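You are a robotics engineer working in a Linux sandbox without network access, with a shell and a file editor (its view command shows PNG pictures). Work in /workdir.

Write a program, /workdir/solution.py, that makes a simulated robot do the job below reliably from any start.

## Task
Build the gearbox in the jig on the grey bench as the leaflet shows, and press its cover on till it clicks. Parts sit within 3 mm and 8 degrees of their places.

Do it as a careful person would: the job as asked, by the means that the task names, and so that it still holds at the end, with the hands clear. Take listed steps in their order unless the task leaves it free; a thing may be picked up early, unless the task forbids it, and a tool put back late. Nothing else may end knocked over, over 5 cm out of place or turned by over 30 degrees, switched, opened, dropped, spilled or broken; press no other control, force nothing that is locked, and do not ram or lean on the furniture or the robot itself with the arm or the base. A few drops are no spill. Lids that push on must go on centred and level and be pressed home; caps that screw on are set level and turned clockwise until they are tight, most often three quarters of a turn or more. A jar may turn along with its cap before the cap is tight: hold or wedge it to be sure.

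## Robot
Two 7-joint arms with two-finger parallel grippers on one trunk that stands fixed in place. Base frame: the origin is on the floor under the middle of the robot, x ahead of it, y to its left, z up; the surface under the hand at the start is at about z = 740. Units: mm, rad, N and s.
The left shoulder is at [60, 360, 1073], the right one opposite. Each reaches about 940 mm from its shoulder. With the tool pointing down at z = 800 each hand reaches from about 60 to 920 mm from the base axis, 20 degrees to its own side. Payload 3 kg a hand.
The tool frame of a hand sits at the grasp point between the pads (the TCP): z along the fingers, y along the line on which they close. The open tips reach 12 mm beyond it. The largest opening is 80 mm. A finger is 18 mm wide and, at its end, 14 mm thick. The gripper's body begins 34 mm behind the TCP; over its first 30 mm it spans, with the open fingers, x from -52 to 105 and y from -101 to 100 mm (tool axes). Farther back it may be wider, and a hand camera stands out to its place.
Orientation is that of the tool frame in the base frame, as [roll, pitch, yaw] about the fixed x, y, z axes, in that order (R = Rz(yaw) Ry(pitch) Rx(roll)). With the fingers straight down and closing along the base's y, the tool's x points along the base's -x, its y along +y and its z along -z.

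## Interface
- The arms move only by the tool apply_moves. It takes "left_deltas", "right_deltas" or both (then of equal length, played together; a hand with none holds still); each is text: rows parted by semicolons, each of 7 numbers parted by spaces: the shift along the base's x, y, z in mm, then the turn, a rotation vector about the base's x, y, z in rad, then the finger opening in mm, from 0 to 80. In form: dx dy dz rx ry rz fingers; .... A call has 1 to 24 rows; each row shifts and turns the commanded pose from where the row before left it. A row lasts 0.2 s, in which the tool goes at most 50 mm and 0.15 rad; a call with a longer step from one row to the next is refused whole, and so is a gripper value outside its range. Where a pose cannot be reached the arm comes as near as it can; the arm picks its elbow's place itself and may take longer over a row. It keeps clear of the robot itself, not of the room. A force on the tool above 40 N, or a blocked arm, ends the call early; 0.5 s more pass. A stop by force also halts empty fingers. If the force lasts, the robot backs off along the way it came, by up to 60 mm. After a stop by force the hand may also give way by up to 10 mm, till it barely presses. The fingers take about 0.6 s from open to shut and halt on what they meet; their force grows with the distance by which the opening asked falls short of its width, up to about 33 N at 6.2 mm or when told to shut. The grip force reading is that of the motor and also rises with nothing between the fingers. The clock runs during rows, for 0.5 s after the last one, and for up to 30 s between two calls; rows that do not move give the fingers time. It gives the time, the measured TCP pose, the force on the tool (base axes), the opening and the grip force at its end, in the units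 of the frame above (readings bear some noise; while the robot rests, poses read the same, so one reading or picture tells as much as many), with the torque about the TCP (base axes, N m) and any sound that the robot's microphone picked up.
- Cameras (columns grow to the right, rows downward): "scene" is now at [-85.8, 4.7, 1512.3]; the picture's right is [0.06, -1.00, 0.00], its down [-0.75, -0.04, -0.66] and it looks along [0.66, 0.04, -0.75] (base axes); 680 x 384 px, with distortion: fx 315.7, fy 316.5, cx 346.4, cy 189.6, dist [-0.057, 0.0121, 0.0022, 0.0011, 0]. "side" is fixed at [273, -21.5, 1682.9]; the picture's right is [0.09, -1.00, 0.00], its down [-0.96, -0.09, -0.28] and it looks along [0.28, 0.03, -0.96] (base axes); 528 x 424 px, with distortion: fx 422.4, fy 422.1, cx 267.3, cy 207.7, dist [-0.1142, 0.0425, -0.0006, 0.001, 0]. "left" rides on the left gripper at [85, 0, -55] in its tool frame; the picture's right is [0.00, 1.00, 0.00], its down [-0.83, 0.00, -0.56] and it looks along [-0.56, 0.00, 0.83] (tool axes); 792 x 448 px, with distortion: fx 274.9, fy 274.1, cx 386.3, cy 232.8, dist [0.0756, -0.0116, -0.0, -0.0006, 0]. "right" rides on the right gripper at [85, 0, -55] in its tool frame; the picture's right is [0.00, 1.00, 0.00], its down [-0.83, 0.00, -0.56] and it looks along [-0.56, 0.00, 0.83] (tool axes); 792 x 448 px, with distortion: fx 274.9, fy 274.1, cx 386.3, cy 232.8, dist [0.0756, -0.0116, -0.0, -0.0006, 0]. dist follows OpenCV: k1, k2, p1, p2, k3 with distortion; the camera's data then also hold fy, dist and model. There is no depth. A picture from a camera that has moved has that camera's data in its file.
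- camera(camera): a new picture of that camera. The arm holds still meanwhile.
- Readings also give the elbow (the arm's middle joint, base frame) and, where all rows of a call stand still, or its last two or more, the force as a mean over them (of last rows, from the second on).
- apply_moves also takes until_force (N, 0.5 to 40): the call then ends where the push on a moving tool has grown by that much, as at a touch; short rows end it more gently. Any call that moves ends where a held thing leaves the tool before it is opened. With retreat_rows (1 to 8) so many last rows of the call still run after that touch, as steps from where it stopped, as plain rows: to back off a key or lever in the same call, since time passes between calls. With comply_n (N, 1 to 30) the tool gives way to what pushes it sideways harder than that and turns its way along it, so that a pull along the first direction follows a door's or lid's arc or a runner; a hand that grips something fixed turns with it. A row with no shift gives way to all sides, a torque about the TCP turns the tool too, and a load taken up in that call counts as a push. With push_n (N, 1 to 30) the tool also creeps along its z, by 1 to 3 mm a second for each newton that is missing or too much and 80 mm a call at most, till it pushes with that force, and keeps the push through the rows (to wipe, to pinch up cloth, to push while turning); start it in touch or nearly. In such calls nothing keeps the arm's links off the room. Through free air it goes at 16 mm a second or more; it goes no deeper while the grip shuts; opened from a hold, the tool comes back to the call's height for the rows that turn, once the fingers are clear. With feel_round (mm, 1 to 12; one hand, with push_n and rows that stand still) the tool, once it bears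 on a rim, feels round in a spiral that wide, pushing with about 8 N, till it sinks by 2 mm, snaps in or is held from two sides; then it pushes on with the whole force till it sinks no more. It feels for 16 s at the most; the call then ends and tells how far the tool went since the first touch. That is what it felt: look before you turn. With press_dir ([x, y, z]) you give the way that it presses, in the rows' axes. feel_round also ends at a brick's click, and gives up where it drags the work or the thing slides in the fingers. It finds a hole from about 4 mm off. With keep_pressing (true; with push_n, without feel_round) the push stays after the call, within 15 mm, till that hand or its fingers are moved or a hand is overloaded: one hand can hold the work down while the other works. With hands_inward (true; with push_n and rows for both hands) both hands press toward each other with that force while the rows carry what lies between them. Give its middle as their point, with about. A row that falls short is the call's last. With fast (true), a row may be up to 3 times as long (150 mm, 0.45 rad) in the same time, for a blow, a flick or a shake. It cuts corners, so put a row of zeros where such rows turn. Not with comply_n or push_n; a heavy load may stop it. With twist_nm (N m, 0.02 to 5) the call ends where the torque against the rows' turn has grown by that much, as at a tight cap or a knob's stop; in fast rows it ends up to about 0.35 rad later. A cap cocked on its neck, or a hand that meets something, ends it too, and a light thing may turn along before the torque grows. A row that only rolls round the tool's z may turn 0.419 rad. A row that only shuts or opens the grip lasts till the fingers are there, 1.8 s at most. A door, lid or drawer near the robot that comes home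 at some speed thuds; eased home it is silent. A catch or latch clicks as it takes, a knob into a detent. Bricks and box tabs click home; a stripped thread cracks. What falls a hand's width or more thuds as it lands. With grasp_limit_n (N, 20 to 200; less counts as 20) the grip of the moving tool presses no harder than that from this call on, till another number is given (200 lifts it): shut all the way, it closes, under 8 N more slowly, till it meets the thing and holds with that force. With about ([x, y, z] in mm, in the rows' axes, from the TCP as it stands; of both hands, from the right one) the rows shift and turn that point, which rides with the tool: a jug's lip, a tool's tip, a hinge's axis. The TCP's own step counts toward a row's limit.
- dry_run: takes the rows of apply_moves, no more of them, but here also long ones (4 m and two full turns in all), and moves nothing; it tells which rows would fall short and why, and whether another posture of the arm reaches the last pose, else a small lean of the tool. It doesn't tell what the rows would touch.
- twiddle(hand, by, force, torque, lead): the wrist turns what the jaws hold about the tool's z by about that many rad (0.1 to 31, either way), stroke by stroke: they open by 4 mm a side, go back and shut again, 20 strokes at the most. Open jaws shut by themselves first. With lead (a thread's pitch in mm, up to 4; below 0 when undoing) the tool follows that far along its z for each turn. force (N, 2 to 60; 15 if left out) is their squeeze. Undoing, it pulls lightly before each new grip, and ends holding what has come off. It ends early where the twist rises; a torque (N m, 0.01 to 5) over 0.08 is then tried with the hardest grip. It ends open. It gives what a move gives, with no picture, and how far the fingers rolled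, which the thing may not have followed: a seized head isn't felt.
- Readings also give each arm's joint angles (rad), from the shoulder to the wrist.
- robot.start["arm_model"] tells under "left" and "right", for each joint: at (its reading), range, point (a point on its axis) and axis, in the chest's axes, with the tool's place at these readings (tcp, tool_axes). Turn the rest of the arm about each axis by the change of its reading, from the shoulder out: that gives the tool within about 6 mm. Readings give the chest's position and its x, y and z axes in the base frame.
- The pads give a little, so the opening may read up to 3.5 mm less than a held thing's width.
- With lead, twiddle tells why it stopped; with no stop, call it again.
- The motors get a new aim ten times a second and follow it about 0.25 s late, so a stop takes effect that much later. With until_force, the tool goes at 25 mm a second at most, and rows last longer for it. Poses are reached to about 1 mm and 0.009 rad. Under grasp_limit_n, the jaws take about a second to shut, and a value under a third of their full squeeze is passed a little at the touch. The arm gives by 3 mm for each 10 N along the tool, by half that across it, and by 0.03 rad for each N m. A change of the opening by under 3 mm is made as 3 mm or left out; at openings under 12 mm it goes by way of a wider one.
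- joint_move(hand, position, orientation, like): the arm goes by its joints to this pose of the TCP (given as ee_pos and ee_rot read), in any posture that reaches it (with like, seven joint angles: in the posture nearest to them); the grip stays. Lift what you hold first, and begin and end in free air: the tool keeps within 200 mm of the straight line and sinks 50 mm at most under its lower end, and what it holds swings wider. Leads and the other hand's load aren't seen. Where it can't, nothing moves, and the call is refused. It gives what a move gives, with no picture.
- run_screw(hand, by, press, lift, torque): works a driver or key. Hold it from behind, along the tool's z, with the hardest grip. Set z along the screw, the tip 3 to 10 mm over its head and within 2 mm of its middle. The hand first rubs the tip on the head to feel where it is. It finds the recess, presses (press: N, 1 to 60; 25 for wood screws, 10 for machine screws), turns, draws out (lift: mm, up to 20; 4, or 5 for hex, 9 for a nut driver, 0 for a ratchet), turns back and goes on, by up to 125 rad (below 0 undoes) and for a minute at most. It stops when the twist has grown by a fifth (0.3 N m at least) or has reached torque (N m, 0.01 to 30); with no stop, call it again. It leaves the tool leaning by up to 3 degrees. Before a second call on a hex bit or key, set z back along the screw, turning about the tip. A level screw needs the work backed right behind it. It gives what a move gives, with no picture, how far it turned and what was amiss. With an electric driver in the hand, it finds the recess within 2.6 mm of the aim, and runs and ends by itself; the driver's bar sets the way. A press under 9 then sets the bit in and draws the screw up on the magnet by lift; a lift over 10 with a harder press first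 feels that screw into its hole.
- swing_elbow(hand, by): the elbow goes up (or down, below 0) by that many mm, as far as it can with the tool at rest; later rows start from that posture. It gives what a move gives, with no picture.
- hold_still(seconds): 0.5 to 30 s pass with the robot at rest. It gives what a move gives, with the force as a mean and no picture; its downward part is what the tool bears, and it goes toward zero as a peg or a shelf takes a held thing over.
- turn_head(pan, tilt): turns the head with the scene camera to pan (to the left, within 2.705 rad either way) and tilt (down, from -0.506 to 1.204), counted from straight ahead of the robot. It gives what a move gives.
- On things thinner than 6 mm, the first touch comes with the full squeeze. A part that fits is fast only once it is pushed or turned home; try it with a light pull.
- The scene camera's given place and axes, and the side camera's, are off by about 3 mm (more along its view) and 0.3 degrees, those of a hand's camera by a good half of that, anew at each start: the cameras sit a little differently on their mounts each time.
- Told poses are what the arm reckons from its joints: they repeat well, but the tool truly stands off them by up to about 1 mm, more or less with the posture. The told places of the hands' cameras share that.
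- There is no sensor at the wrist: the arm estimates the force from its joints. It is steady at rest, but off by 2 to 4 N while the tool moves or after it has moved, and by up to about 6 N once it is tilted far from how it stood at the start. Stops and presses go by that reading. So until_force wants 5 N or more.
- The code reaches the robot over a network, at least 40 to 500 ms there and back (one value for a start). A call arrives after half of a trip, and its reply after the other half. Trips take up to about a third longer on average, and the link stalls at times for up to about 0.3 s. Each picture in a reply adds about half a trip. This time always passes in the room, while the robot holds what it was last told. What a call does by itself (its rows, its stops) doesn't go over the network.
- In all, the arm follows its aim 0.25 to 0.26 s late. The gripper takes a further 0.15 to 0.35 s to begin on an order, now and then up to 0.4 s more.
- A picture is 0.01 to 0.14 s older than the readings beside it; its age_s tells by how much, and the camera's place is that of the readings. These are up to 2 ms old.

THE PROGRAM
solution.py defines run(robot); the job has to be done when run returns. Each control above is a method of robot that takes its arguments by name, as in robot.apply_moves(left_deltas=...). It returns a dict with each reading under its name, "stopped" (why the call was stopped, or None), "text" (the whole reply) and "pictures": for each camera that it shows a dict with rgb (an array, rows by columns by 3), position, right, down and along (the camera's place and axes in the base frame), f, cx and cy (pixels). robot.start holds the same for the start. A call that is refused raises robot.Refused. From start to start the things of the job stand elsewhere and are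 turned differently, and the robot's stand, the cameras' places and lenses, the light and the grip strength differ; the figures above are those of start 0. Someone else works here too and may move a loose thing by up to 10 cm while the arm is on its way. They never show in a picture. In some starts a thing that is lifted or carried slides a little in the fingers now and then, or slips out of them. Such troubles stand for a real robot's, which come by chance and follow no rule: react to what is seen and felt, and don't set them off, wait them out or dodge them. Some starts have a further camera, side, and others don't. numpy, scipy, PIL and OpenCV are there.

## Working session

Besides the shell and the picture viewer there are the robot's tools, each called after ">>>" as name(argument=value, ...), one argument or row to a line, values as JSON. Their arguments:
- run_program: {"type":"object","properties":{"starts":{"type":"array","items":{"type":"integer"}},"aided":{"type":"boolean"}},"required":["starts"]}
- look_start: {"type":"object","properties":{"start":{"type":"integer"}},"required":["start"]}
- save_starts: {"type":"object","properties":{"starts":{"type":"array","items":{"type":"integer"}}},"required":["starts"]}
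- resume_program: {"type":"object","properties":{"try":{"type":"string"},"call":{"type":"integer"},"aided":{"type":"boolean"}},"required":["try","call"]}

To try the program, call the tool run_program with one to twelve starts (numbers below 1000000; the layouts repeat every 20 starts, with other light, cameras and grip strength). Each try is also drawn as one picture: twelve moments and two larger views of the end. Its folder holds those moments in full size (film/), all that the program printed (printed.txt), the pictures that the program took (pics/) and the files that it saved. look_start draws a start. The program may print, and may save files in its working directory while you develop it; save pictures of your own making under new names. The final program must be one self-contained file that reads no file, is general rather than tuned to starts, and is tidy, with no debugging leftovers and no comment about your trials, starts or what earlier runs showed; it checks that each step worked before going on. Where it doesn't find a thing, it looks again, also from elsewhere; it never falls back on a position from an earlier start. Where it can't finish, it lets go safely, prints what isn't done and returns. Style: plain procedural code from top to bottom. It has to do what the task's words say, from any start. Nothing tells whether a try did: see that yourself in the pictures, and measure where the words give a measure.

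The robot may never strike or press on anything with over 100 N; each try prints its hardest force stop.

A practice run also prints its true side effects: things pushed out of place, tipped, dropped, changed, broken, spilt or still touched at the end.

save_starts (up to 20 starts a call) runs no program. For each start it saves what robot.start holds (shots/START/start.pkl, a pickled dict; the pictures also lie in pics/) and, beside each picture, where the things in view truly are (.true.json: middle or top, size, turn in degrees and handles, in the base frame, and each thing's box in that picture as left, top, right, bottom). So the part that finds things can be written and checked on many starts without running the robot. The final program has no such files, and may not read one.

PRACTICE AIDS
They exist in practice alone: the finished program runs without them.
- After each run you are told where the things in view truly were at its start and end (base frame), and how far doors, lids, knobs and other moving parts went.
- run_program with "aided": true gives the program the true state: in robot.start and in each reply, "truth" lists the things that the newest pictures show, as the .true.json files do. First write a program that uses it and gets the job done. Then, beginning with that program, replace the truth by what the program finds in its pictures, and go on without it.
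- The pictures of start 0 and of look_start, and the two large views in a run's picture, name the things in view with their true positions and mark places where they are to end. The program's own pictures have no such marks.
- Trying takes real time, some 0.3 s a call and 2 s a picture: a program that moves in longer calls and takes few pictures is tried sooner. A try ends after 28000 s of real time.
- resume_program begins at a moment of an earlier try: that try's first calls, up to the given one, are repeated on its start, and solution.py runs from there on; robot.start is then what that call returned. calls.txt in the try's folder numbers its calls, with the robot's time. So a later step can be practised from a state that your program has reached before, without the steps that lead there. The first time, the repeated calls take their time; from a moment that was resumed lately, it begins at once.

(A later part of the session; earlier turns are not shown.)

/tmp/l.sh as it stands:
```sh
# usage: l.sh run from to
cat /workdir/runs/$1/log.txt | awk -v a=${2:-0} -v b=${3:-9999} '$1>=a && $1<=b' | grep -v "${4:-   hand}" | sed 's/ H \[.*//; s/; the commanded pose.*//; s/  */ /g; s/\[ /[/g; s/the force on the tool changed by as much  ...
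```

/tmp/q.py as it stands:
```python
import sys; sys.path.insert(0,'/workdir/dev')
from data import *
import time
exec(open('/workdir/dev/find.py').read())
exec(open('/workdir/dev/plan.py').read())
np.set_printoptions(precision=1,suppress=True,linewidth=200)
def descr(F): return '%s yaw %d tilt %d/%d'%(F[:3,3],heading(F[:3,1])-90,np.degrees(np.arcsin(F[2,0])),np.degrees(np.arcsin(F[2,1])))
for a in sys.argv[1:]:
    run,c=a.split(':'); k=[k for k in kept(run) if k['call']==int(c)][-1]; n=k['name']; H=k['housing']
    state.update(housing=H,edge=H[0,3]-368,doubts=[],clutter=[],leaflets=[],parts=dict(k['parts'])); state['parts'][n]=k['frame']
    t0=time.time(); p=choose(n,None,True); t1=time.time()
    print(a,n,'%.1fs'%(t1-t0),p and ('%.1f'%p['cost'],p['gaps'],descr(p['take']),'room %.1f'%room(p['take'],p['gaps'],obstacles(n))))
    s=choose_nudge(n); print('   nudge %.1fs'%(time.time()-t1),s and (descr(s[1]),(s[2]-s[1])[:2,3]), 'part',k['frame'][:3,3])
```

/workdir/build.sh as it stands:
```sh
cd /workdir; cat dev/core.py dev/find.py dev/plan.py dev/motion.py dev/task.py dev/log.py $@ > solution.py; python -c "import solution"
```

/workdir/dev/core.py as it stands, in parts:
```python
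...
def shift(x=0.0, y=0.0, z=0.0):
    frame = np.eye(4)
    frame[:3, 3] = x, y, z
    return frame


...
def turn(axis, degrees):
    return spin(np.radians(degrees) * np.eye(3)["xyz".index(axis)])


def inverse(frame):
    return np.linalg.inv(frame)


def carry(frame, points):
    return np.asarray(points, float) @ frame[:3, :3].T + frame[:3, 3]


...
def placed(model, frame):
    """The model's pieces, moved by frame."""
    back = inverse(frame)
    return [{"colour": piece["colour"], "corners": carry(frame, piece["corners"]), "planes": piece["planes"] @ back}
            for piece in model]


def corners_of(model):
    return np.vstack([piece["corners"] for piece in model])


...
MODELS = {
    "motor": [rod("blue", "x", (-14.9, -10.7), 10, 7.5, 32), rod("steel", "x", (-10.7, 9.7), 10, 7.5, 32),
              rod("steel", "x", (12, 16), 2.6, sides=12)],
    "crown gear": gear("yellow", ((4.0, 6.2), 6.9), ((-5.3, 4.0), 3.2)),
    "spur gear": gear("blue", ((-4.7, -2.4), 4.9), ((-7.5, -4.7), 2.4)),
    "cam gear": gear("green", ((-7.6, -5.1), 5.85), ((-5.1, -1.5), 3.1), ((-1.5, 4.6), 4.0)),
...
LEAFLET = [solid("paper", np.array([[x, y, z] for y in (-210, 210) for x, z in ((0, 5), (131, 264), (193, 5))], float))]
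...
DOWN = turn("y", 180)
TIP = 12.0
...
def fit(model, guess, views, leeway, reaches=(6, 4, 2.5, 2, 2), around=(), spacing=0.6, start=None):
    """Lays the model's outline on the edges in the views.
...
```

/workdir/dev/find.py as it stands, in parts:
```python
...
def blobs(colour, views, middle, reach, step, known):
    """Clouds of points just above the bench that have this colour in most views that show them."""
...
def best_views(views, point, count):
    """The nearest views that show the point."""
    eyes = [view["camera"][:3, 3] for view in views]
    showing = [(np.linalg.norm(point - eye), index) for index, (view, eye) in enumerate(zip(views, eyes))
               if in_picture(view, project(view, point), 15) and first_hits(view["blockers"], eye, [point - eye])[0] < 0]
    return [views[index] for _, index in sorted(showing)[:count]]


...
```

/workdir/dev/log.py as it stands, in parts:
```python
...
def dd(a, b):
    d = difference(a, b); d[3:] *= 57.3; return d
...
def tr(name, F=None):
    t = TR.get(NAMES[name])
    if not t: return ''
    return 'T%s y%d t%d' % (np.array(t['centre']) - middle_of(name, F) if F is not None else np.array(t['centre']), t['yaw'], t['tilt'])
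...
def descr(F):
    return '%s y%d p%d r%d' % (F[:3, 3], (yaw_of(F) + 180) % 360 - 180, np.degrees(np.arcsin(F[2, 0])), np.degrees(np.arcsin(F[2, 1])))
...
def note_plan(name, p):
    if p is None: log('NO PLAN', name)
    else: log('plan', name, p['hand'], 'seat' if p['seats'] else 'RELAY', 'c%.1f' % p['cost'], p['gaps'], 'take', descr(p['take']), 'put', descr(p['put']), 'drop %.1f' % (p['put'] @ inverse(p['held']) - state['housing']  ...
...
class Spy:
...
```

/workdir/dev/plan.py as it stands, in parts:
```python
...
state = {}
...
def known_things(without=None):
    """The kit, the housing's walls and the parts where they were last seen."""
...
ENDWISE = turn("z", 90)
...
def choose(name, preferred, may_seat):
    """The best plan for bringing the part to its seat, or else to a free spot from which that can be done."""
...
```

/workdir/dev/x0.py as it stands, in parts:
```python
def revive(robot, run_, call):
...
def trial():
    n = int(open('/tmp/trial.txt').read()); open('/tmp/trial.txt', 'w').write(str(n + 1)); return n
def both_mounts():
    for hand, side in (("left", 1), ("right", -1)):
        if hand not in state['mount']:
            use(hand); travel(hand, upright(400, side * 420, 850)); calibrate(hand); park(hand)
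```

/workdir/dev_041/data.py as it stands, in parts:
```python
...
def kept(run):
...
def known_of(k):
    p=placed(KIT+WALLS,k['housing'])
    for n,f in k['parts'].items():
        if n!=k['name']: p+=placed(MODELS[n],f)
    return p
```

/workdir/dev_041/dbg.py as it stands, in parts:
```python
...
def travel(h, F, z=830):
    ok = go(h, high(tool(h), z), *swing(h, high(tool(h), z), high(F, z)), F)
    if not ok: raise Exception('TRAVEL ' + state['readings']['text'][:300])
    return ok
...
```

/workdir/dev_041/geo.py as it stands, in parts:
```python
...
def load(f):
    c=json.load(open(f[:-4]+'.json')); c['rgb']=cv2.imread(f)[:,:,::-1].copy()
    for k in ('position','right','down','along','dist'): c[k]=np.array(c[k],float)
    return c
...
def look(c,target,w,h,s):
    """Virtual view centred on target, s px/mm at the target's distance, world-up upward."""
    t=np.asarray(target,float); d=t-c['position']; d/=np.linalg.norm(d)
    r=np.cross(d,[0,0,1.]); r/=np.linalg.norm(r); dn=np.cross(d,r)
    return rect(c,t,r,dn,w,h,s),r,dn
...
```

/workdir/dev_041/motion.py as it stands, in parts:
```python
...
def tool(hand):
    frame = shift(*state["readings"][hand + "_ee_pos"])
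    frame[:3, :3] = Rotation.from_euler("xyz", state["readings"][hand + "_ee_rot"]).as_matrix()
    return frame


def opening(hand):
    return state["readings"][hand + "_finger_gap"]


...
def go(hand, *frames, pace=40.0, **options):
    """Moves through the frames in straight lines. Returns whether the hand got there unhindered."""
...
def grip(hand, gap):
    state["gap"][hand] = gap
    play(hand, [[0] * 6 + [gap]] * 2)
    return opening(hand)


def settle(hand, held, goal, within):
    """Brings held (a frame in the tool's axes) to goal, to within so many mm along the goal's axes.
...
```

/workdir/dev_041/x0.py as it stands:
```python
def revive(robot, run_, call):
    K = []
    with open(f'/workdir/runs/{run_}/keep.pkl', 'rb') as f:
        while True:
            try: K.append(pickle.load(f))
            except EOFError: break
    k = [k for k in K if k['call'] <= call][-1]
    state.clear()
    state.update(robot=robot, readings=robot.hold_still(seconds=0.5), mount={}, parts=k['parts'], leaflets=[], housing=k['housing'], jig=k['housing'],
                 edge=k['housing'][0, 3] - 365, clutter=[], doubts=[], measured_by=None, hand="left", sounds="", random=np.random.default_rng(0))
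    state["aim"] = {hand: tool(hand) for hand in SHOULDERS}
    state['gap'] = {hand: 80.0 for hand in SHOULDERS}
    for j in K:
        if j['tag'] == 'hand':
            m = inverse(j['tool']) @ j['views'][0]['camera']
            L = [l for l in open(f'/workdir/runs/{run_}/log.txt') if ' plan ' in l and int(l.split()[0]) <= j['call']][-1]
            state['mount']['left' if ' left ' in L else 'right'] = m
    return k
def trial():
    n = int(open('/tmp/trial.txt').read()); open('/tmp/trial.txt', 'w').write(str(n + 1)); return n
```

```bash
cd /workdir; grep -h "plan cover" runs/0[345]*/log.txt | grep RELAY | wc -l;  grep -l "plan cover.*RELAY" runs/0[345]*/log.txt; for f in $(grep -l "plan cover.*RELAY" runs/0[345]*/log.txt); do echo $f; grep -E "plan cover|take \['cover|nudge \['cover" $f | cut -c1-130 | head -8; done
```

```text
21
runs/031_start46/log.txt
runs/031_start49/log.txt
runs/036_start57/log.txt
runs/036_start59/log.txt
runs/040_start44/log.txt
runs/040_start52/log.txt
runs/042_start64/log.txt
runs/042_start66/log.txt
runs/042_start68/log.txt
runs/042_start69/log.txt
runs/055_start72/log.txt
runs/055_start74/log.txt
runs/055_start77/log.txt
runs/055_start79/log.txt
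runs/031_start46/log.txt
 638 1152 plan cover right RELAY c19.1 (72.1, 78.1) take [ 756.3 -139.   755.7] y2 p-8 r0 put [439.6  -1.2 756.1] y0 p-9 r0 drop -
 674 1209 plan cover right seat c0.0 (24, 30) take [421.6 -17.6 756.4] y90 p0 r0 put [615.4 -17.9 779.5] y89 p0 r0 drop 3.0
runs/031_start49/log.txt
 400  600 plan cover left RELAY c19.5 (72.1, 78.1) take [736.1 -20.1 759.4] y175 p27 r0 put [437.8  48.8 758.6] y179 p26 r0 drop -
 443  665 plan cover left RELAY c20.2 (72.1, 78.1) take [733.2 -21.  760.8] y175 p45 r0 put [433.5  48.9 759.9] y-179 p45 r0 drop 
 476  720 plan cover left seat c0.0 (24, 30) take [422.1  32.2 756.6] y-91 p0 r1 put [615.5  33.5 779.9] y-89 p0 r0 drop 3.0
runs/036_start57/log.txt
 558  718 plan cover right RELAY c19.2 (72.1, 78.1) take [ 743.5 -275.3  756.8] y-11 p-17 r0 put [ 445.7 -101.1  757.5] y0 p-18 r0
 590  753 plan cover right seat c0.0 (24, 30) take [ 429.1 -116.4  756.1] y90 p0 r0 put [ 615.  -116.6  778.9] y90 p0 r0 drop 3.0
runs/036_start59/log.txt
 479  802 plan cover right RELAY c27.4 (72.1, 78.1) take [ 712.2 -167.6  758.2] y-3 p-15 r0 put [440.4  -1.2 759.8] y0 p-29 r0 dro
 511  852 plan cover right seat c0.0 (24, 30) take [424.3 -16.5 756.1] y87 p0 r0 put [615.6 -16.1 779.1] y89 p0 r0 drop 3.0
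runs/040_start44/log.txt
 477  658 plan cover right RELAY c23.2 (72.1, 78.1) take [ 763.1 -111.3  756.9] y-1 p-5 r0 put [494.2  48.9 759.3] y0 p-27 r0 drop
 514  701 plan cover right seat c0.0 (24, 30) take [477.1  33.2 756.1] y87 p0 r-1 put [665.5  33.7 779.1] y90 p0 r0 drop 3.0
runs/040_start52/log.txt
 496  690 plan cover right RELAY c19.2 (72.1, 78.1) take [ 791.2 -116.1  767.9] y0 p-18 r0 put [537.9  48.8 757.5] y0 p-18 r0 drop
 539  742 plan cover left seat c0.0 (24, 30) take [519.4  47.  756.3] y-91 p0 r0 put [715.4  50.3 779.3] y-90 p0 r0 drop 3.0
runs/042_start64/log.txt
 568  792 plan cover right RELAY c23.2 (72.1, 78.1) take [ 762.9 -110.9  757.1] y0 p-5 r0 put [492.2  48.9 759.3] y0 p-27 r0 drop 
 603  833 plan cover right seat c0.0 (24, 30) take [476.7  33.9 756.6] y88 p0 r0 put [664.7  33.6 779.1] y90 p0 r0 drop 3.0
runs/042_start66/log.txt
 609  814 plan cover right RELAY c19.0 (72.1, 78.1) take [ 719.1 -139.5  754.7] y2 p0 r0 put [404.9  -1.2 754.4] y0 p0 r0 drop -19
 614  820 .. take ['cover'] None
 625  828 plan cover right RELAY c19.0 (72.1, 78.1) take [ 755.6 -138.1  756. ] y2 p-8 r0 put [441.5  -1.1 756.1] y0 p-9 r0 drop -
 662  869 plan cover right seat c0.0 (24, 30) take [424.1 -17.1 756.7] y89 p0 r0 put [614.2 -16.1 779.5] y90 p0 r0 drop 3.0
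runs/042_start68/log.txt
 461  588 plan cover right RELAY c19.3 (72.1, 78.1) take [ 751.5 -176.8  756.8] y0 p-17 r0 put [439.8  -1.2 757.5] y0 p-18 r0 drop
 494  625 plan cover right seat c0.0 (24, 30) take [431.7 -17.4 756.4] y88 p1 r0 put [615.3 -16.3 779.2] y90 p0 r0 drop 3.0
runs/042_start69/log.txt
 478  788 plan cover left RELAY c19.4 (72.1, 78.1) take [736.2 -19.5 758.8] y175 p27 r0 put [441.8  48.8 758.6] y179 p26 r0 drop -
 516  847 plan cover left seat c0.0 (24, 30) take [427.6  33.4 756.2] y-91 p0 r0 put [614.8  33.9 779.2] y-89 p0 r0 drop 3.0
runs/055_start72/log.txt
 434  682 plan cover right RELAY c19.2 (72.1, 78.1) take [ 791.2 -116.6  766.6] y0 p-18 r0 put [545.9  48.8 757.1] y0 p-18 r0 drop
 448  703 .. take ['cover'] None
 459  713 plan cover right RELAY c19.8 (72.1, 78.1) take [ 783.8 -119.2  768.7] y177 p35 r0 put [541.9  48.8 759.1] y179 p35 r0 dr
 465  731 .. take ['cover'] None
 477  749 plan cover right RELAY c21.3 (72.1, 78.1) take [ 782.4 -119.2  768.9] y176 p35 r0 put [541.9  48.8 759.1] y179 p35 r0 dr
 482  763 .. nudge ['cover'] True
 493  774 plan cover right RELAY c23.9 (72.1, 78.1) take [ 788.7 -114.3  769.2] y-169 p44 r0 put [539.8  48.8 759.6] y179 p45 r0 d
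 505  801 .. take ['cover'] None
runs/055_start74/log.txt
 728 1311 plan cover right seat c0.0 (24, 30) take [ 675.1 -182.   764. ] y90 p0 r0 put [614.8 -17.1 777.8] y89 p0 r0 drop 4.0
 760 1353 plan cover right RELAY c15.0 (24, 30) take [611.9 -16.1 778.3] y90 p2 r-3 put [428. -17. 754.] y89 p0 r0 drop -19.8
 787 1387 plan cover right seat c0.0 (24, 30) take [427.7  -0.1 755.7] y89 p0 r-2 put [614.9  -0.1 779.8] y89 p0 r0 drop 4.0
 816 1425 plan cover right seat c0.0 (24, 30) take [510.1   0.5 756. ] y89 p0 r0 put [614.9  -0.1 779.8] y89 p0 r0 drop 4.0
runs/055_start77/log.txt
 608  987 plan cover right RELAY c19.1 (72.1, 78.1) take [ 710.9 -269.   755.5] y-12 p9 r0 put [ 408.4 -101.1  755.7] y0 p8 r0 dro
 643 1037 plan cover right seat c0.1 (24, 30) take [426.9 -99.8 755.6] y89 p0 r3 put [ 615.3 -100.6  779.8] y89 p0 r0 drop 4.0
 687 1095 plan cover right RELAY c15.0 (24, 30) take [ 618.2 -118.   777.9] y90 p-3 r2 put [ 426. -117.  756.] y89 p0 r0 drop -19.
 713 1129 plan cover right seat c0.5 (24, 30) take [ 425.8 -115.8  755.6] y89 p5 r0 put [ 615.3 -116.2  779.6] y89 p5 r0 drop 4.0
runs/055_start79/log.txt
 461  598 plan cover right RELAY c27.6 (72.1, 78.1) take [ 712.1 -168.4  758.2] y-3 p-15 r0 put [442.6  -1.1 759.9] y0 p-29 r0 dro
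 500  640 plan cover right seat c0.0 (24, 30) take [424.6 -17.3 756. ] y87 p0 r0 put [614.3 -16.4 779.9] y89 p0 r0 drop 4.0
```

```bash
cd /tmp; cat /workdir/dev/data.py; cat > /tmp/f.py <<'E'
import sys; sys.path.insert(0,'/workdir/dev')
from data import *
exec(open('/workdir/dev/find.py').read())
np.set_printoptions(precision=1,suppress=True,linewidth=200)
for a in sys.argv[1:]:
    run,c=a.split(':'); k=[k for k in kept(run) if k['call']==int(c)][-1]; n=k['name']
    model=MODELS[n]; known=known_of(k); views=k['views']
    spot=carry(k['guess'],corners_of(model).mean(axis=0)); reach=np.ptp(corners_of(model),axis=0).max()/2+40
    print(a,[v['camera'][:3,3] for v in views])
    for cl in blobs(model[0]['colour'],views,spot[:2],(reach,reach),1.0,known):
        if len(cl)>60: print(len(cl),cl.min(0),cl.max(0), len(best_views(views,(cl.min(0)+cl.max(0))/2,3)))
E
OMP_NUM_THREADS=1 python f.py 055_start72:528 055_start72:578 055_start72:692; OMP_NUM_THREADS=1 python q.py 055_start72:475
```

```text
import sys; sys.path.insert(0,'/workdir/dev')
import pickle, numpy as np
from viz import *
def load(s):
    V,T,S,M=pickle.load(open(f'/workdir/survey/{s}.pkl','rb'))
    cam=np.eye(4); cam[:3,:3]=np.array([S['right'],S['down'],S['along']]).T; cam[:3,3]=S['position']
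    return V,T,make_view(S,cam)
NAMES={'motor':'pinion motor','crown gear':'yellow crown gear','spur gear':'blue spur gear','cam gear':'green cam gear','plunger':'white plunger','lever':'black lever','cover':'labelled cover','housing':'open housing'}
def tframe(T,name):
    t=T[NAMES[name]]; F = shift(*t['centre']) @ turn('z', t['yaw'])
    if 'crown' in name: F = F @ turn('x', 20.5 if t['tilt']>10 else t['tilt'])
    if 'lever' in name: F = F @ (turn('y', t['tilt']) if t['tilt']<80 else turn('x',90)) @ shift(-5, 0, .75)
    if 'cover' in name: F = F @ turn('x',t['tilt']) @ shift(0, 0, -4.5)
    if 'housing' in name: F = F @ shift(0, 0, 6)
    return F
def load2(s): return pickle.load(open(f'/workdir/survey2/{s}.pkl','rb'))
def dd(a,b):
    d=difference(a,b); d[3:]*=57.3; return d
def leaf(T):
    t=T['gearbox leaflet']; return shift(*t['centre'][:2],740)@turn('z',t['yaw']+90)@shift(-96.5)
def kept(run):
    out=[]
    with open(f'/workdir/runs/{run}/keep.pkl','rb') as f:
        while True:
            try: k=pickle.load(f)
            except EOFError: break
            for v in k['views']: v['rgb']=cv2.imdecode(v['rgb'],1)
            k['run']=run; out.append(k)
    return out
def known_of(k):
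    p=placed(KIT+WALLS,k['housing'])
    for n,f in k['parts'].items():
        if n!=k['name']: p+=placed(MODELS[n],f)
    return p
055_start72:528 [array([ 750.2, -302.8,  846.5]), array([ 680.5, -262.7,  846.8]), array([ 723.3, -270.6,  846.4])]
15021 [ 765.8 -208.8  742. ] [803.8 -65.8 763. ] 3
518 [ 846.8 -114.8  754. ] [875.8 -65.8 763. ] 1
055_start72:578 [array([ 752.5, -303.9,  842.7]), array([ 683.2, -263.4,  842.9]), array([ 725.2, -270.9,  842.8])]
14826 [ 765.6 -209.5  742. ] [803.6 -67.5 763. ] 3
122 [ 848.6 -111.5  760. ] [861.6 -86.5 763. ] 0
055_start72:692 [array([ 671.6, -179.7,  843.4]), array([ 671.2, -100.1,  843.5]), array([ 686.9, -140.1,  843.2])]
23936 [ 750.5 -197.7  742. ] [807.5 -81.7 763. ] 3
3362 [ 848.5 -137.7  754. ] [875.5 -61.7 763. ] 3
055_start72:475 cover 0.6s ('4.2', (24, 30), '[ 769.6 -135.8  765.7] yaw 86 tilt -6/0', 'room 5.0')
   nudge 0.2s ('[ 745.  -156.9  766.1] yaw 0 tilt 0/0', array([28.,  0.])) part [ 769.4 -137.2  750.2]
```

```bash
cd /workdir; cat > dev/x.py <<'E'
def run(robot):
    n = trial()
    k = revive(Spy(robot), '055_start72', 432); name = 'cover'; hand = 'right'
    state['parts'][name] = k['frame']
    t = k['truth']['gearbox leaflet']
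    state['leaflets'] = placed(LEAFLET, shift(*t['centre'][:2], 740) @ turn('z', t['yaw'] + 90) @ shift(-99.5))
    both_mounts()
    plan = choose(name, hand, True); note_plan(name, plan)
    off, sq = [(0, 3), (0.6, 4), (0.6, 3), (1.3, 3)][n % 4]
    T = plan['take'] @ shift(off)
    if np.linalg.norm((T - k['frame'])[0, 3]) > np.linalg.norm((plan['take'] - k['frame'])[0, 3]): T = plan['take'] @ shift(-off)
    grip(hand, 78.1); travel(hand, T @ shift(z=-16)); go(hand, T, until_force=10); settle(hand, np.eye(4), T, (0.45, 0.25, 0.3))
    look(hand); print(n, off, sq, dd(T, tool(hand)), tr(name, k['frame']))
    grip(hand, 72.1 - sq); look(hand); print(opening(hand), state['readings']['right_finger_force'], tr(name, k['frame']))
    go(hand, shift(z=18) @ tool(hand), pace=6); look(hand); print(opening(hand), state['readings']['right_finger_force'], tr(name, k['frame']))
E
echo 0 > /tmp/trial.txt; sh build.sh dev/x0.py dev/x.py
```

```text
(no output)
```

>>> resume_program(
  try="055_start72",
  call=432,
  aided=true,
)

```text
start 72: the program ran to its end; ended at 702 s after 15 calls; force stops 0; side effects: gb cover is still touched; picture: runs/058_start72/film.png
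truly, at the start (base frame, mm): pinion motor middle [715.0, 307.0, 748.0], turned -58.0 degrees; yellow crown gear middle [587.0, -59.0, 745.0], turned -1.0 degrees; blue spur gear middle [675.0, 247.0, 760.0], turned -90.0 degrees; green cam gear middle [675.0, 163.0, 760.0], turned -90.0 degrees; white plunger middle [675.0, -110.0, 757.0], turned 90.0 degrees; black lever middle [717.0, -75.0, 747.0], turned -14.0 degrees; labelled cover middle [775.0, -135.0, 754.0], turned -90.0 degrees; open housing middle [715.0, 30.0, 754.0], turned -90.0 degrees; pond disc middle [700.0, -355.0, 754.0], turned -90.0 degrees; orange fish middle [830.0, -310.0, 759.0], turned -140.0 degrees; orange fish middle [830.0, -354.0, 759.0], turned -90.0 degrees; gearbox leaflet middle [953.0, 26.0, 873.0], turned -104.0 degrees; orange fish middle [830.0, -398.0, 759.0], turned -40.0 degrees; purple fish middle [830.0, -442.0, 759.0], turned -115.0 degrees
truly, at the end (base frame, mm): pinion motor middle [716.0, 68.0, 757.0], turned -90.0 degrees; yellow crown gear middle [715.0, 48.0, 758.0], turned -91.0 degrees; blue spur gear middle [715.0, 39.0, 758.0], turned -91.0 degrees; green cam gear middle [715.0, 30.0, 758.0], turned -90.0 degrees; white plunger middle [715.0, -6.0, 754.0], turned 90.0 degrees; black lever middle [721.0, 12.0, 757.0], turned -90.0 degrees; labelled cover middle [774.0, -135.0, 773.0], turned -91.0 degrees; open housing middle [715.0, 30.0, 754.0], turned -90.0 degrees; orange fish middle [830.0, -310.0, 759.0], turned -140.0 degrees; gearbox leaflet middle [953.0, 26.0, 873.0], turned -104.0 degrees; orange fish middle [830.0, -354.0, 759.0], turned -90.0 degrees; pond disc middle [700.0, -355.0, 754.0], turned -90.0 degrees; orange fish middle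 [830.0, -398.0, 759.0], turned -40.0 degrees; purple fish middle [830.0, -442.0, 759.0], turned -115.0 degrees; purple fish middle [830.0, -486.0, 759.0], turned -65.0 degrees; purple fish middle [830.0, -530.0, 759.0], turned -15.0 degrees
0 0 3 [ 0.1 -0.   0.1  0.3 -0.  -0.1] T[-1.3  0.4 -0.7] y-91 t0
72.1 14.6 T[-1.3  0.4  0.3] y-91 t0
72.1 14.3 T[-1.3  0.4 18.3] y-91 t0
```

>>> resume_program(
  try="055_start72",
  call=432,
  aided=true,
)

```text
start 72: the program ran to its end; ended at 699 s after 13 calls; force stops 0; side effects: gb cover is still touched; picture: runs/059_start72/film.png
truly, at the start (base frame, mm): pinion motor middle [715.0, 307.0, 748.0], turned -58.0 degrees; yellow crown gear middle [587.0, -59.0, 745.0], turned -1.0 degrees; blue spur gear middle [675.0, 247.0, 760.0], turned -90.0 degrees; green cam gear middle [675.0, 163.0, 760.0], turned -90.0 degrees; white plunger middle [675.0, -110.0, 757.0], turned 90.0 degrees; black lever middle [717.0, -75.0, 747.0], turned -14.0 degrees; labelled cover middle [775.0, -135.0, 754.0], turned -90.0 degrees; open housing middle [715.0, 30.0, 754.0], turned -90.0 degrees; pond disc middle [700.0, -355.0, 754.0], turned -90.0 degrees; orange fish middle [830.0, -310.0, 759.0], turned -140.0 degrees; orange fish middle [830.0, -354.0, 759.0], turned -90.0 degrees; gearbox leaflet middle [953.0, 26.0, 873.0], turned -104.0 degrees; orange fish middle [830.0, -398.0, 759.0], turned -40.0 degrees; purple fish middle [830.0, -442.0, 759.0], turned -115.0 degrees
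truly, at the end (base frame, mm): pinion motor middle [716.0, 68.0, 757.0], turned -90.0 degrees; yellow crown gear middle [715.0, 48.0, 758.0], turned -91.0 degrees; blue spur gear middle [715.0, 39.0, 758.0], turned -91.0 degrees; green cam gear middle [715.0, 30.0, 758.0], turned -90.0 degrees; white plunger middle [715.0, -6.0, 754.0], turned 90.0 degrees; black lever middle [721.0, 12.0, 757.0], turned -90.0 degrees; labelled cover middle [774.0, -135.0, 772.0], turned -92.0 degrees; open housing middle [715.0, 30.0, 754.0], turned -90.0 degrees; orange fish middle [830.0, -310.0, 759.0], turned -140.0 degrees; gearbox leaflet middle [953.0, 26.0, 873.0], turned -104.0 degrees; orange fish middle [830.0, -354.0, 759.0], turned -90.0 degrees; pond disc middle [700.0, -355.0, 754.0], turned -90.0 degrees; orange fish middle [830.0, -398.0, 759.0], turned -40.0 degrees; purple fish middle [830.0, -442.0, 759.0], turned -115.0 degrees; purple fish middle [830.0, -486.0, 759.0], turned -65.0 degrees; purple fish middle [830.0, -530.0, 759.0], turned -15.0 degrees
1 0.6 4 [-0.2 -0.2  0.  -0.3 -0.1  0. ] T[-1.3  0.4 -0.7] y-92 t0
72.0 18.1 T[-1.3  0.4  0.3] y-92 t0
72.0 17.9 T[-1.3  0.4 17.3] y-92 t0
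```

```bash
cd /workdir; sed -n 485,500p runs/055_start74/calls.txt | tr '\n' ';'; echo; sh /tmp/l.sh 055_start74 400 735
```

```text
485 829.6 s apply_moves;486 831.2 s apply_moves;487 832.8 s apply_moves;488 836.9 s apply_moves;489 838.1 s apply_moves;490 843.0 s joint_move;491 843.3 s dry_run;492 843.5 s dry_run;493 844.7 s apply_moves;494 848.7 s apply_moves;495 849.7 s apply_moves;496 853.8 s apply_moves;497 854.7 s apply_moves;498 855.7 s apply_moves;499 861.3 s apply_moves;500 863.0 s apply_moves;
 405 659 .. nudge ['lever'] True
 413 674 look lever right ['0.21', '0.89'] at [514. -145. 743.7]  T[-0.4 -0.5 -0.2] y21 t90
 416 694 plan lever left RELAY c69.0 (13, 19) take [515.8 -141.1 753.9] y21 p0 r0 put [500.9 -21.9 754.2] y-89 p-6 r0 drop -13.7
 425 710 look lever left ['0.85'] at [514. -145.1 743.6]  T[-0.4 -0.4 -0. ] y21 t90
 427 710 plan lever left RELAY c67.8 (13, 19) take [515.9 -141.3 753.8] y21 p0 r0 put [500.9 -21.9 754.2] y-89 p-6 r0 drop -13.7
 446 748 .. in_reach ['right'] False
 456 770 look lever left ['0.82', '0.78'] at [496.2 -19.2 743.2]  T[0.3 -0.7 0.1] y-92 t90
 458 770 plan lever left RELAY c62.8 (28.6, 34.6) take [492.2 -23.5 755.7] y152 p45 r0 put [304.3 -9.5 756.1] y-25 p-42 r0 drop -3.2
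 488 837 .. travel ['left'] False
 495 850 .. travel ['right'] False
 497 855 .. travel ['right'] False
 498 856 .. travel ['right'] False
 498 856 .. look_at ['lever', 'right'] False
 532 935 look lever right ['0.51'] at [790.8 -254.6 746.4]  T[-478.7 241.6 2.1] y60 t25
 532 935 .. look_at ['lever', 'right', 0] False
 539 943 look lever right ['0.32', '0.31'] at [629.3 -382.8 755.6]  T[-318. 368.4 -6.1] y60 t25
 539 943 .. look_at ['lever', 'right', 0] False
 546 960 look lever right ['0.28'] at [555.2 -428.3 755.7]  T[-242.5 413.5 -4.7] y60 t25
 546 960 .. look_at ['lever', 'right', 0] False
 577 1029 look lever right ['0.52'] at [802. -454.8 747.1]  T[-490.2 435. 2.7] y60 t25
 577 1029 .. look_at ['lever', 'right', 0] False
 584 1040 look lever right ['0.46', '0.45', '0.41', '0.17'] at [748. -48.1 746. ]  T[-434.9 26.8 2.8] y60 t25
 584 1040 .. look_at ['lever', 'right', 0] False
 615 1141 look lever right ['0.91'] at [313. -20.8 749.6]  T[-0.2 0.2 0.3] y60 t25
 615 1141 .. search ['lever'] True
 625 1158 look lever right ['0.99'] at [312.6 -21.2 749.4]  T[0.3 0.4 0.2] y60 t25
 627 1158 plan lever right seat c6.9 (6.4, 12.4) take [316. -15.8 759.8] y-120 p-22 r-1 put [620.5 -34.3 773.4] y90 p0 r0 drop 4.0
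 668 1215 look lever right ['0.81', '0.75'] SEAT [-0.1 0.2 -0.1 -2.1 -1.1 -0.7] T[-0.2 -0.5 0.5] y-90 t0
 675 1233 look motor right ['0.89'] SEAT [-0.1 0.7 -0.3 0. -1.7 0.2] T[0.4 0.5 0.1] y-90 t0
 682 1243 look crown gear right ['0.88'] SEAT [0.4 0.6 0.3 -0.9 0. 0.4] T[-0.4 -0.4 -0.4] y-91 t22
 689 1252 look spur gear right ['0.97'] SEAT [0. 0.1 0. 0.3 -0. -0.7] T[0.3 -0.1 -0.2] y-91 t22
 696 1262 look cam gear right ['1.01'] SEAT [-0.8 0.2 -0.1 0.1 -0.1 0.1] T[0.1 -0.5 -0.1] y-90 t68
 703 1272 look plunger right ['0.95'] SEAT [1. 0.2 0.2 -0.2 0.6 0.6] T[-0.4 0. -0.7] y90 t0
 710 1281 look lever right ['0.85', '0.83'] SEAT [-0.2 0.1 0.1 0.2 -1.3 0.5] T[0.1 -0.8 0.1] y-90 t0
 726 1311 look cover right ['1.03'] at [675.1 -185. 750.6]  T[-0.1 -0. -1.3] y-90 t0
 728 1311 plan cover right seat c0.0 (24, 30) take [675.1 -182. 764. ] y90 p0 r0 put [614.8 -17.1 777.8] y89 p0 r0 drop 4.0
```

```bash
cd /workdir; cat > dev/x.py <<'E'
def run(robot):
    n = trial()
    k = revive(Spy(robot), '055_start72', 437); name = 'cover'; hand = 'right'
    state['gap'][hand] = 78.1
    look(hand); print(n, descr(tool(hand)), opening(hand), tr(name, k['frame']))
    for sq in (3, 4):
        grip(hand, 72.1 - sq); look(hand); print(opening(hand), state['readings']['right_finger_force'], tr(name, k['frame']))
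E
echo 0 > /tmp/trial.txt; sh build.sh dev/x0.py dev/x.py
```

```text
(no output)
```

>>> resume_program(
  try="055_start72",
  call=445,
  aided=true,
)

```text
start 72: the program ran to its end; ended at 704 s after 6 calls; force stops 0; side effects: none; picture: runs/060_start72/film.png
truly, at the start (base frame, mm): pinion motor middle [715.0, 307.0, 748.0], turned -58.0 degrees; yellow crown gear middle [587.0, -59.0, 745.0], turned -1.0 degrees; blue spur gear middle [675.0, 247.0, 760.0], turned -90.0 degrees; green cam gear middle [675.0, 163.0, 760.0], turned -90.0 degrees; white plunger middle [675.0, -110.0, 757.0], turned 90.0 degrees; black lever middle [717.0, -75.0, 747.0], turned -14.0 degrees; labelled cover middle [775.0, -135.0, 754.0], turned -90.0 degrees; open housing middle [715.0, 30.0, 754.0], turned -90.0 degrees; pond disc middle [700.0, -355.0, 754.0], turned -90.0 degrees; orange fish middle [830.0, -310.0, 759.0], turned -140.0 degrees; orange fish middle [830.0, -354.0, 759.0], turned -90.0 degrees; gearbox leaflet middle [953.0, 26.0, 873.0], turned -104.0 degrees; orange fish middle [830.0, -398.0, 759.0], turned -40.0 degrees; purple fish middle [830.0, -442.0, 759.0], turned -115.0 degrees
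truly, at the end (base frame, mm): pinion motor middle [716.0, 68.0, 757.0], turned -90.0 degrees; yellow crown gear middle [715.0, 48.0, 758.0], turned -91.0 degrees; blue spur gear middle [715.0, 39.0, 758.0], turned -91.0 degrees; green cam gear middle [715.0, 30.0, 758.0], turned -90.0 degrees; white plunger middle [715.0, -6.0, 754.0], turned 90.0 degrees; black lever middle [721.0, 12.0, 757.0], turned -90.0 degrees; labelled cover middle [771.0, -137.0, 754.0], turned -93.0 degrees; open housing middle [715.0, 30.0, 754.0], turned -90.0 degrees; orange fish middle [830.0, -310.0, 759.0], turned -140.0 degrees; gearbox leaflet middle [953.0, 26.0, 873.0], turned -104.0 degrees; orange fish middle [830.0, -354.0, 759.0], turned -90.0 degrees; pond disc middle [700.0, -355.0, 754.0], turned -90.0 degrees; orange fish middle [830.0, -398.0, 759.0], turned -40.0 degrees; purple fish middle [830.0, -442.0, 759.0], turned -115.0 degrees; purple fish middle [830.0, -486.0, 759.0], turned -65.0 degrees; purple fish middle [830.0, -530.0, 759.0], turned -15.0 degrees
0 [ 791.  -116.6  766.4] y0 p-17 r0 80.0 T[-4.3  0.4 -0.7] y-93 t0
69.0 0.1 T[-4.3 -1.6 -0.7] y-93 t0
69.0 0.1 T[-4.3 -1.6 -0.7] y-93 t0
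```

```bash
cd /workdir; cat > dev/x.py <<'E'
def run(robot):
    k = revive(Spy(robot), '055_start72', 432); name = 'cover'; hand = 'right'
    F = k['frame']; state['parts'][name] = F
    both_mounts()
    def seen():
        global G
        G = fit(MODELS[name], G, [look(hand)], (2, 2, .01, .01, .01, 2), around=known_things(name), spacing=0.6)[0]
        return G
    global G
    G = F
    for pitch in (9, 18, 36):
        base = G @ shift(-18.85, 7.7, 5) @ ENDWISE @ turn('y', -pitch)
        pose = lambda off: base @ shift(11.4 + off, 0, -3.5 + TIP) @ turn('z', 0) @ DOWN
        print(pitch, descr(pose(0)))
        grip(hand, 80); travel(hand, pose(3) @ shift(z=-16)); G0 = seen()
        go(hand, pose(3), until_force=10)
        for off in (3, 2, 1.4, 0.8, 0.2, -0.4, -1.0):
            go(hand, pose(off), pace=1)
            e = carry(inverse(pose(0)), tool(hand)[:3, 3]); g = seen()
            print('  ', off, e, dd(G0, g)[[0, 1, 5]], 'shoulder moved %.1f' % (carry(inverse(G0) @ g, (22, 0, 0))[1]))
        go(hand, pose(3), pace=2); go(hand, pose(3) @ shift(z=-20)); seen()
E
sh build.sh dev/x0.py dev/x.py
```

```text
(no output)
```

>>> resume_program(
  try="055_start72",
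  call=432,
  aided=true,
)

```text
start 72: the program ran to its end; ended at 750 s after 64 calls; force stops 0; side effects: none; picture: runs/061_start72/film.png
truly, at the start (base frame, mm): pinion motor middle [715.0, 307.0, 748.0], turned -58.0 degrees; yellow crown gear middle [587.0, -59.0, 745.0], turned -1.0 degrees; blue spur gear middle [675.0, 247.0, 760.0], turned -90.0 degrees; green cam gear middle [675.0, 163.0, 760.0], turned -90.0 degrees; white plunger middle [675.0, -110.0, 757.0], turned 90.0 degrees; black lever middle [717.0, -75.0, 747.0], turned -14.0 degrees; labelled cover middle [775.0, -135.0, 754.0], turned -90.0 degrees; open housing middle [715.0, 30.0, 754.0], turned -90.0 degrees; pond disc middle [700.0, -355.0, 754.0], turned -90.0 degrees; orange fish middle [830.0, -310.0, 759.0], turned -140.0 degrees; orange fish middle [830.0, -354.0, 759.0], turned -90.0 degrees; gearbox leaflet middle [953.0, 26.0, 873.0], turned -104.0 degrees; orange fish middle [830.0, -398.0, 759.0], turned -40.0 degrees; purple fish middle [830.0, -442.0, 759.0], turned -115.0 degrees
truly, at the end (base frame, mm): pinion motor middle [716.0, 68.0, 757.0], turned -90.0 degrees; yellow crown gear middle [715.0, 48.0, 758.0], turned -91.0 degrees; blue spur gear middle [715.0, 39.0, 758.0], turned -91.0 degrees; green cam gear middle [715.0, 30.0, 758.0], turned -90.0 degrees; white plunger middle [715.0, -6.0, 754.0], turned 90.0 degrees; black lever middle [721.0, 12.0, 757.0], turned -90.0 degrees; labelled cover middle [772.0, -135.0, 754.0], turned -92.0 degrees; open housing middle [715.0, 30.0, 754.0], turned -90.0 degrees; orange fish middle [830.0, -310.0, 759.0], turned -140.0 degrees; gearbox leaflet middle [953.0, 26.0, 873.0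], turned -104.0 degrees; orange fish middle [830.0, -354.0, 759.0], turned -90.0 degrees; pond disc middle [700.0, -355.0, 754.0], turned -90.0 degrees; orange fish middle [830.0, -398.0, 759.0], turned -40.0 degrees; purple fish middle [830.0, -442.0, 759.0], turned -115.0 degrees; purple fish middle [830.0, -486.0, 759.0], turned -65.0 degrees; purple fish middle [830.0, -530.0, 759.0], turned -15.0 degrees
9 [ 792.9 -116.6  765.2] y0 p-9 r0
   3 [-3.5 -0.3 -0. ] [ 0.3 -0.4 -0.1] shoulder moved -0.4
   2 [-2.3 -0.  -0.2] [ 0.1 -0.6 -0.1] shoulder moved -0.6
   1.4 [-1.7 -0.3 -0.2] [-0.  -0.3 -0.1] shoulder moved -0.3
   0.8 [-1.1 -0.5  0.2] [ 0.1 -0.6 -0.2] shoulder moved -0.6
   0.2 [-1.1 -0.6  0.2] [ 0.3 -0.6 -0.1] shoulder moved -0.6
   -0.4 [ 0.  -0.4 -0.1] [ 0.1 -0.5 -0.1] shoulder moved -0.5
   -1.0 [ 0.8 -0.  -0.4] [-0.1 -0.5 -0.4] shoulder moved -0.6
18 [ 791.1 -116.4  766.7] y0 p-18 r0
   3 [-2.6 -0.7  0.1] [-0.2  0.5 -0.1] shoulder moved 0.5
   2 [-2.6 -0.7  0.1] [-0.2  0.6 -0. ] shoulder moved 0.6
   1.4 [-1.6 -0.5 -0.1] [-0.1  0.3 -0. ] shoulder moved 0.3
   0.8 [-1.  -0.8  0.4] [-0.1  0.2 -0.1] shoulder moved 0.2
   0.2 [ 0.1 -0.3 -0. ] [-0.4  0.3 -0.1] shoulder moved 0.3
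   -0.4 [ 0.1 -0.4 -0. ] [-0.4  0.4 -0.1] shoulder moved 0.4
   -1.0 [ 1.2 -0.5  0.5] [-0.5 -1.1 -1.3] shoulder moved -1.6
36 [ 785.7 -116.2  768.7] y-1 p-36 r0
   3 [-3.1 -0.6  0.5] [-0.7  0.8  0.3] shoulder moved 0.9
   2 [-2.1 -0.6 -0.3] [-0.2  0.3  1.1] shoulder moved 0.8
   1.4 [-1.5 -0.7  0.7] [-0.1  0.5  1.7] shoulder moved 1.1
   0.8 [-0.8 -0.6  0.1] [-0.4  0.8  0.5] shoulder moved 1.0
   0.2 [-0.4 -0.5  0.7] [-0.7  0.8  0.7] shoulder moved 1.0
   -0.4 [ 0.2 -0.6 -0. ] [-0.4  0.1  0.7] shoulder moved 0.4
   -1.0 [ 0.3 -0.6  0.3] [-0.7  0.3 -0.1] shoulder moved 0.2
```

```bash
cd /workdir; cat > dev/x.py <<'E'
def run(robot):
    print(robot.start['text'][:1500])
    for j in robot.start.get('arm_model', {}).get('right', {}).get('joints', []): print(j['range'])
E
sh build.sh dev/x0.py dev/x.py; python - <<'E'
import pickle
s=pickle.load(open('/workdir/shots/0/start.pkl','rb'))
print(s['arm_model']['right'])
E
```

```text
{'at': [0.24208, 0.04485, 0.0829, 2.06926, -0.00384, 1.02852, 0.3269], 'range': [[-2.86234, 2.86234], [-1.72788, 1.72788], [-2.86234, 2.86234], [0.10472, 3.03687], [-2.86234, 2.86234], [-0.57596, 3.12414], [-3.64774, 2.07694]], 'point': [[60.0, -360.0, 0.0], [60.0, -360.0, 0.0], [73.7, -356.6, 315.7], [151.8, -330.3, 312.0], [503.7, -211.3, 184.2], [503.7, -211.3, 184.2], [586.9, -183.1, 77.2]], 'axis': [[0.0, 0.0, 1.0], [-0.2397, 0.9709, 0.0], [0.0434, 0.0107, 0.999], [-0.3191, 0.9477, 0.0037], [0.8108, 0.275, -0.5167], [-0.3209, 0.9471, 0.0005], [-0.0009, 0.0002, -1.0]], 'slides': [False, False, False, False, False, False, False], 'tcp': [586.8, -183.1, -22.8], 'tool_axes': [[-1.0, 0.0001, 0.0009], [0.0001, 1.0, 0.0002], [-0.0009, 0.0002, -1.0]]}
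```

>>> resume_program(
  try="055_start72",
  call=464,
  aided=true,
)

```text
start 72: the program ran to its end; ended at 729 s after 0 calls; force stops 0; side effects: none; picture: runs/062_start72/film.png
truly, at the start (base frame, mm): pinion motor middle [715.0, 307.0, 748.0], turned -58.0 degrees; yellow crown gear middle [587.0, -59.0, 745.0], turned -1.0 degrees; blue spur gear middle [675.0, 247.0, 760.0], turned -90.0 degrees; green cam gear middle [675.0, 163.0, 760.0], turned -90.0 degrees; white plunger middle [675.0, -110.0, 757.0], turned 90.0 degrees; black lever middle [717.0, -75.0, 747.0], turned -14.0 degrees; labelled cover middle [775.0, -135.0, 754.0], turned -90.0 degrees; open housing middle [715.0, 30.0, 754.0], turned -90.0 degrees; pond disc middle [700.0, -355.0, 754.0], turned -90.0 degrees; orange fish middle [830.0, -310.0, 759.0], turned -140.0 degrees; orange fish middle [830.0, -354.0, 759.0], turned -90.0 degrees; gearbox leaflet middle [953.0, 26.0, 873.0], turned -104.0 degrees; orange fish middle [830.0, -398.0, 759.0], turned -40.0 degrees; purple fish middle [830.0, -442.0, 759.0], turned -115.0 degrees
truly, at the end (base frame, mm): pinion motor middle [716.0, 68.0, 757.0], turned -90.0 degrees; yellow crown gear middle [715.0, 48.0, 758.0], turned -91.0 degrees; blue spur gear middle [715.0, 39.0, 758.0], turned -91.0 degrees; green cam gear middle [715.0, 30.0, 758.0], turned -90.0 degrees; white plunger middle [715.0, -6.0, 754.0], turned 90.0 degrees; black lever middle [721.0, 12.0, 757.0], turned -90.0 degrees; labelled cover middle [776.0, -137.0, 760.0], turned -94.0 degrees; open housing middle [715.0, 30.0, 754.0], turned -90.0 degrees; orange fish middle [830.0, -310.0, 759.0], turned -140.0 degrees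; gearbox leaflet middle [953.0, 26.0, 873.0], turned -104.0 degrees; orange fish middle [830.0, -354.0, 759.0], turned -90.0 degrees; pond disc middle [700.0, -355.0, 754.0], turned -90.0 degrees; orange fish middle [830.0, -398.0, 759.0], turned -40.0 degrees; purple fish middle [830.0, -442.0, 759.0], turned -115.0 degrees; purple fish middle [830.0, -486.0, 759.0], turned -65.0 degrees; purple fish middle [830.0, -530.0, 759.0], turned -15.0 degrees
t: 729.2
left_ee_pos: [399.4, 499.8, 1000.1]
left_ee_rot: [3.14, -0.002, -3.136]
left_wrist_force: [-1.6, -1.7, 1.8]
left_moment: [0.26, -0.1, -0.02]
left_finger_gap: 80.0
left_finger_force: 0.1
left_joint angles: [-0.026, -0.492, -0.377, 2.731, -0.229, 0.888, -0.211]
left_elbow: [-22.9, 387.7, 1388.1]
right_ee_pos: [785.7, -118.1, 773.3]
right_ee_rot: [-3.138, -0.627, -0.056]
right_wrist_force: [2.2, -1.9, 6.6]
right_moment: [-0.32, 0.07, 0.26]
right_finger_gap: 78.0
right_finger_force: 0.0
right_joint angles: [0.52, 0.991, -0.295, 1.566, -0.661, 0.044, -2.005]
right_elbow: [339.0, -228.0, 1180.0]
right joints allow a turn about the tool's z of: [5.411, -1.92]
chest position: [-0.0, 0.1, 1073.1]
chest axes: [[1.0, 0.0, 0.0001], [0.0, 1.0, -0.0001], [-0.0001, 0.0001, 1.0]]
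head pan, tilt: [-0.148, 0.799]
```

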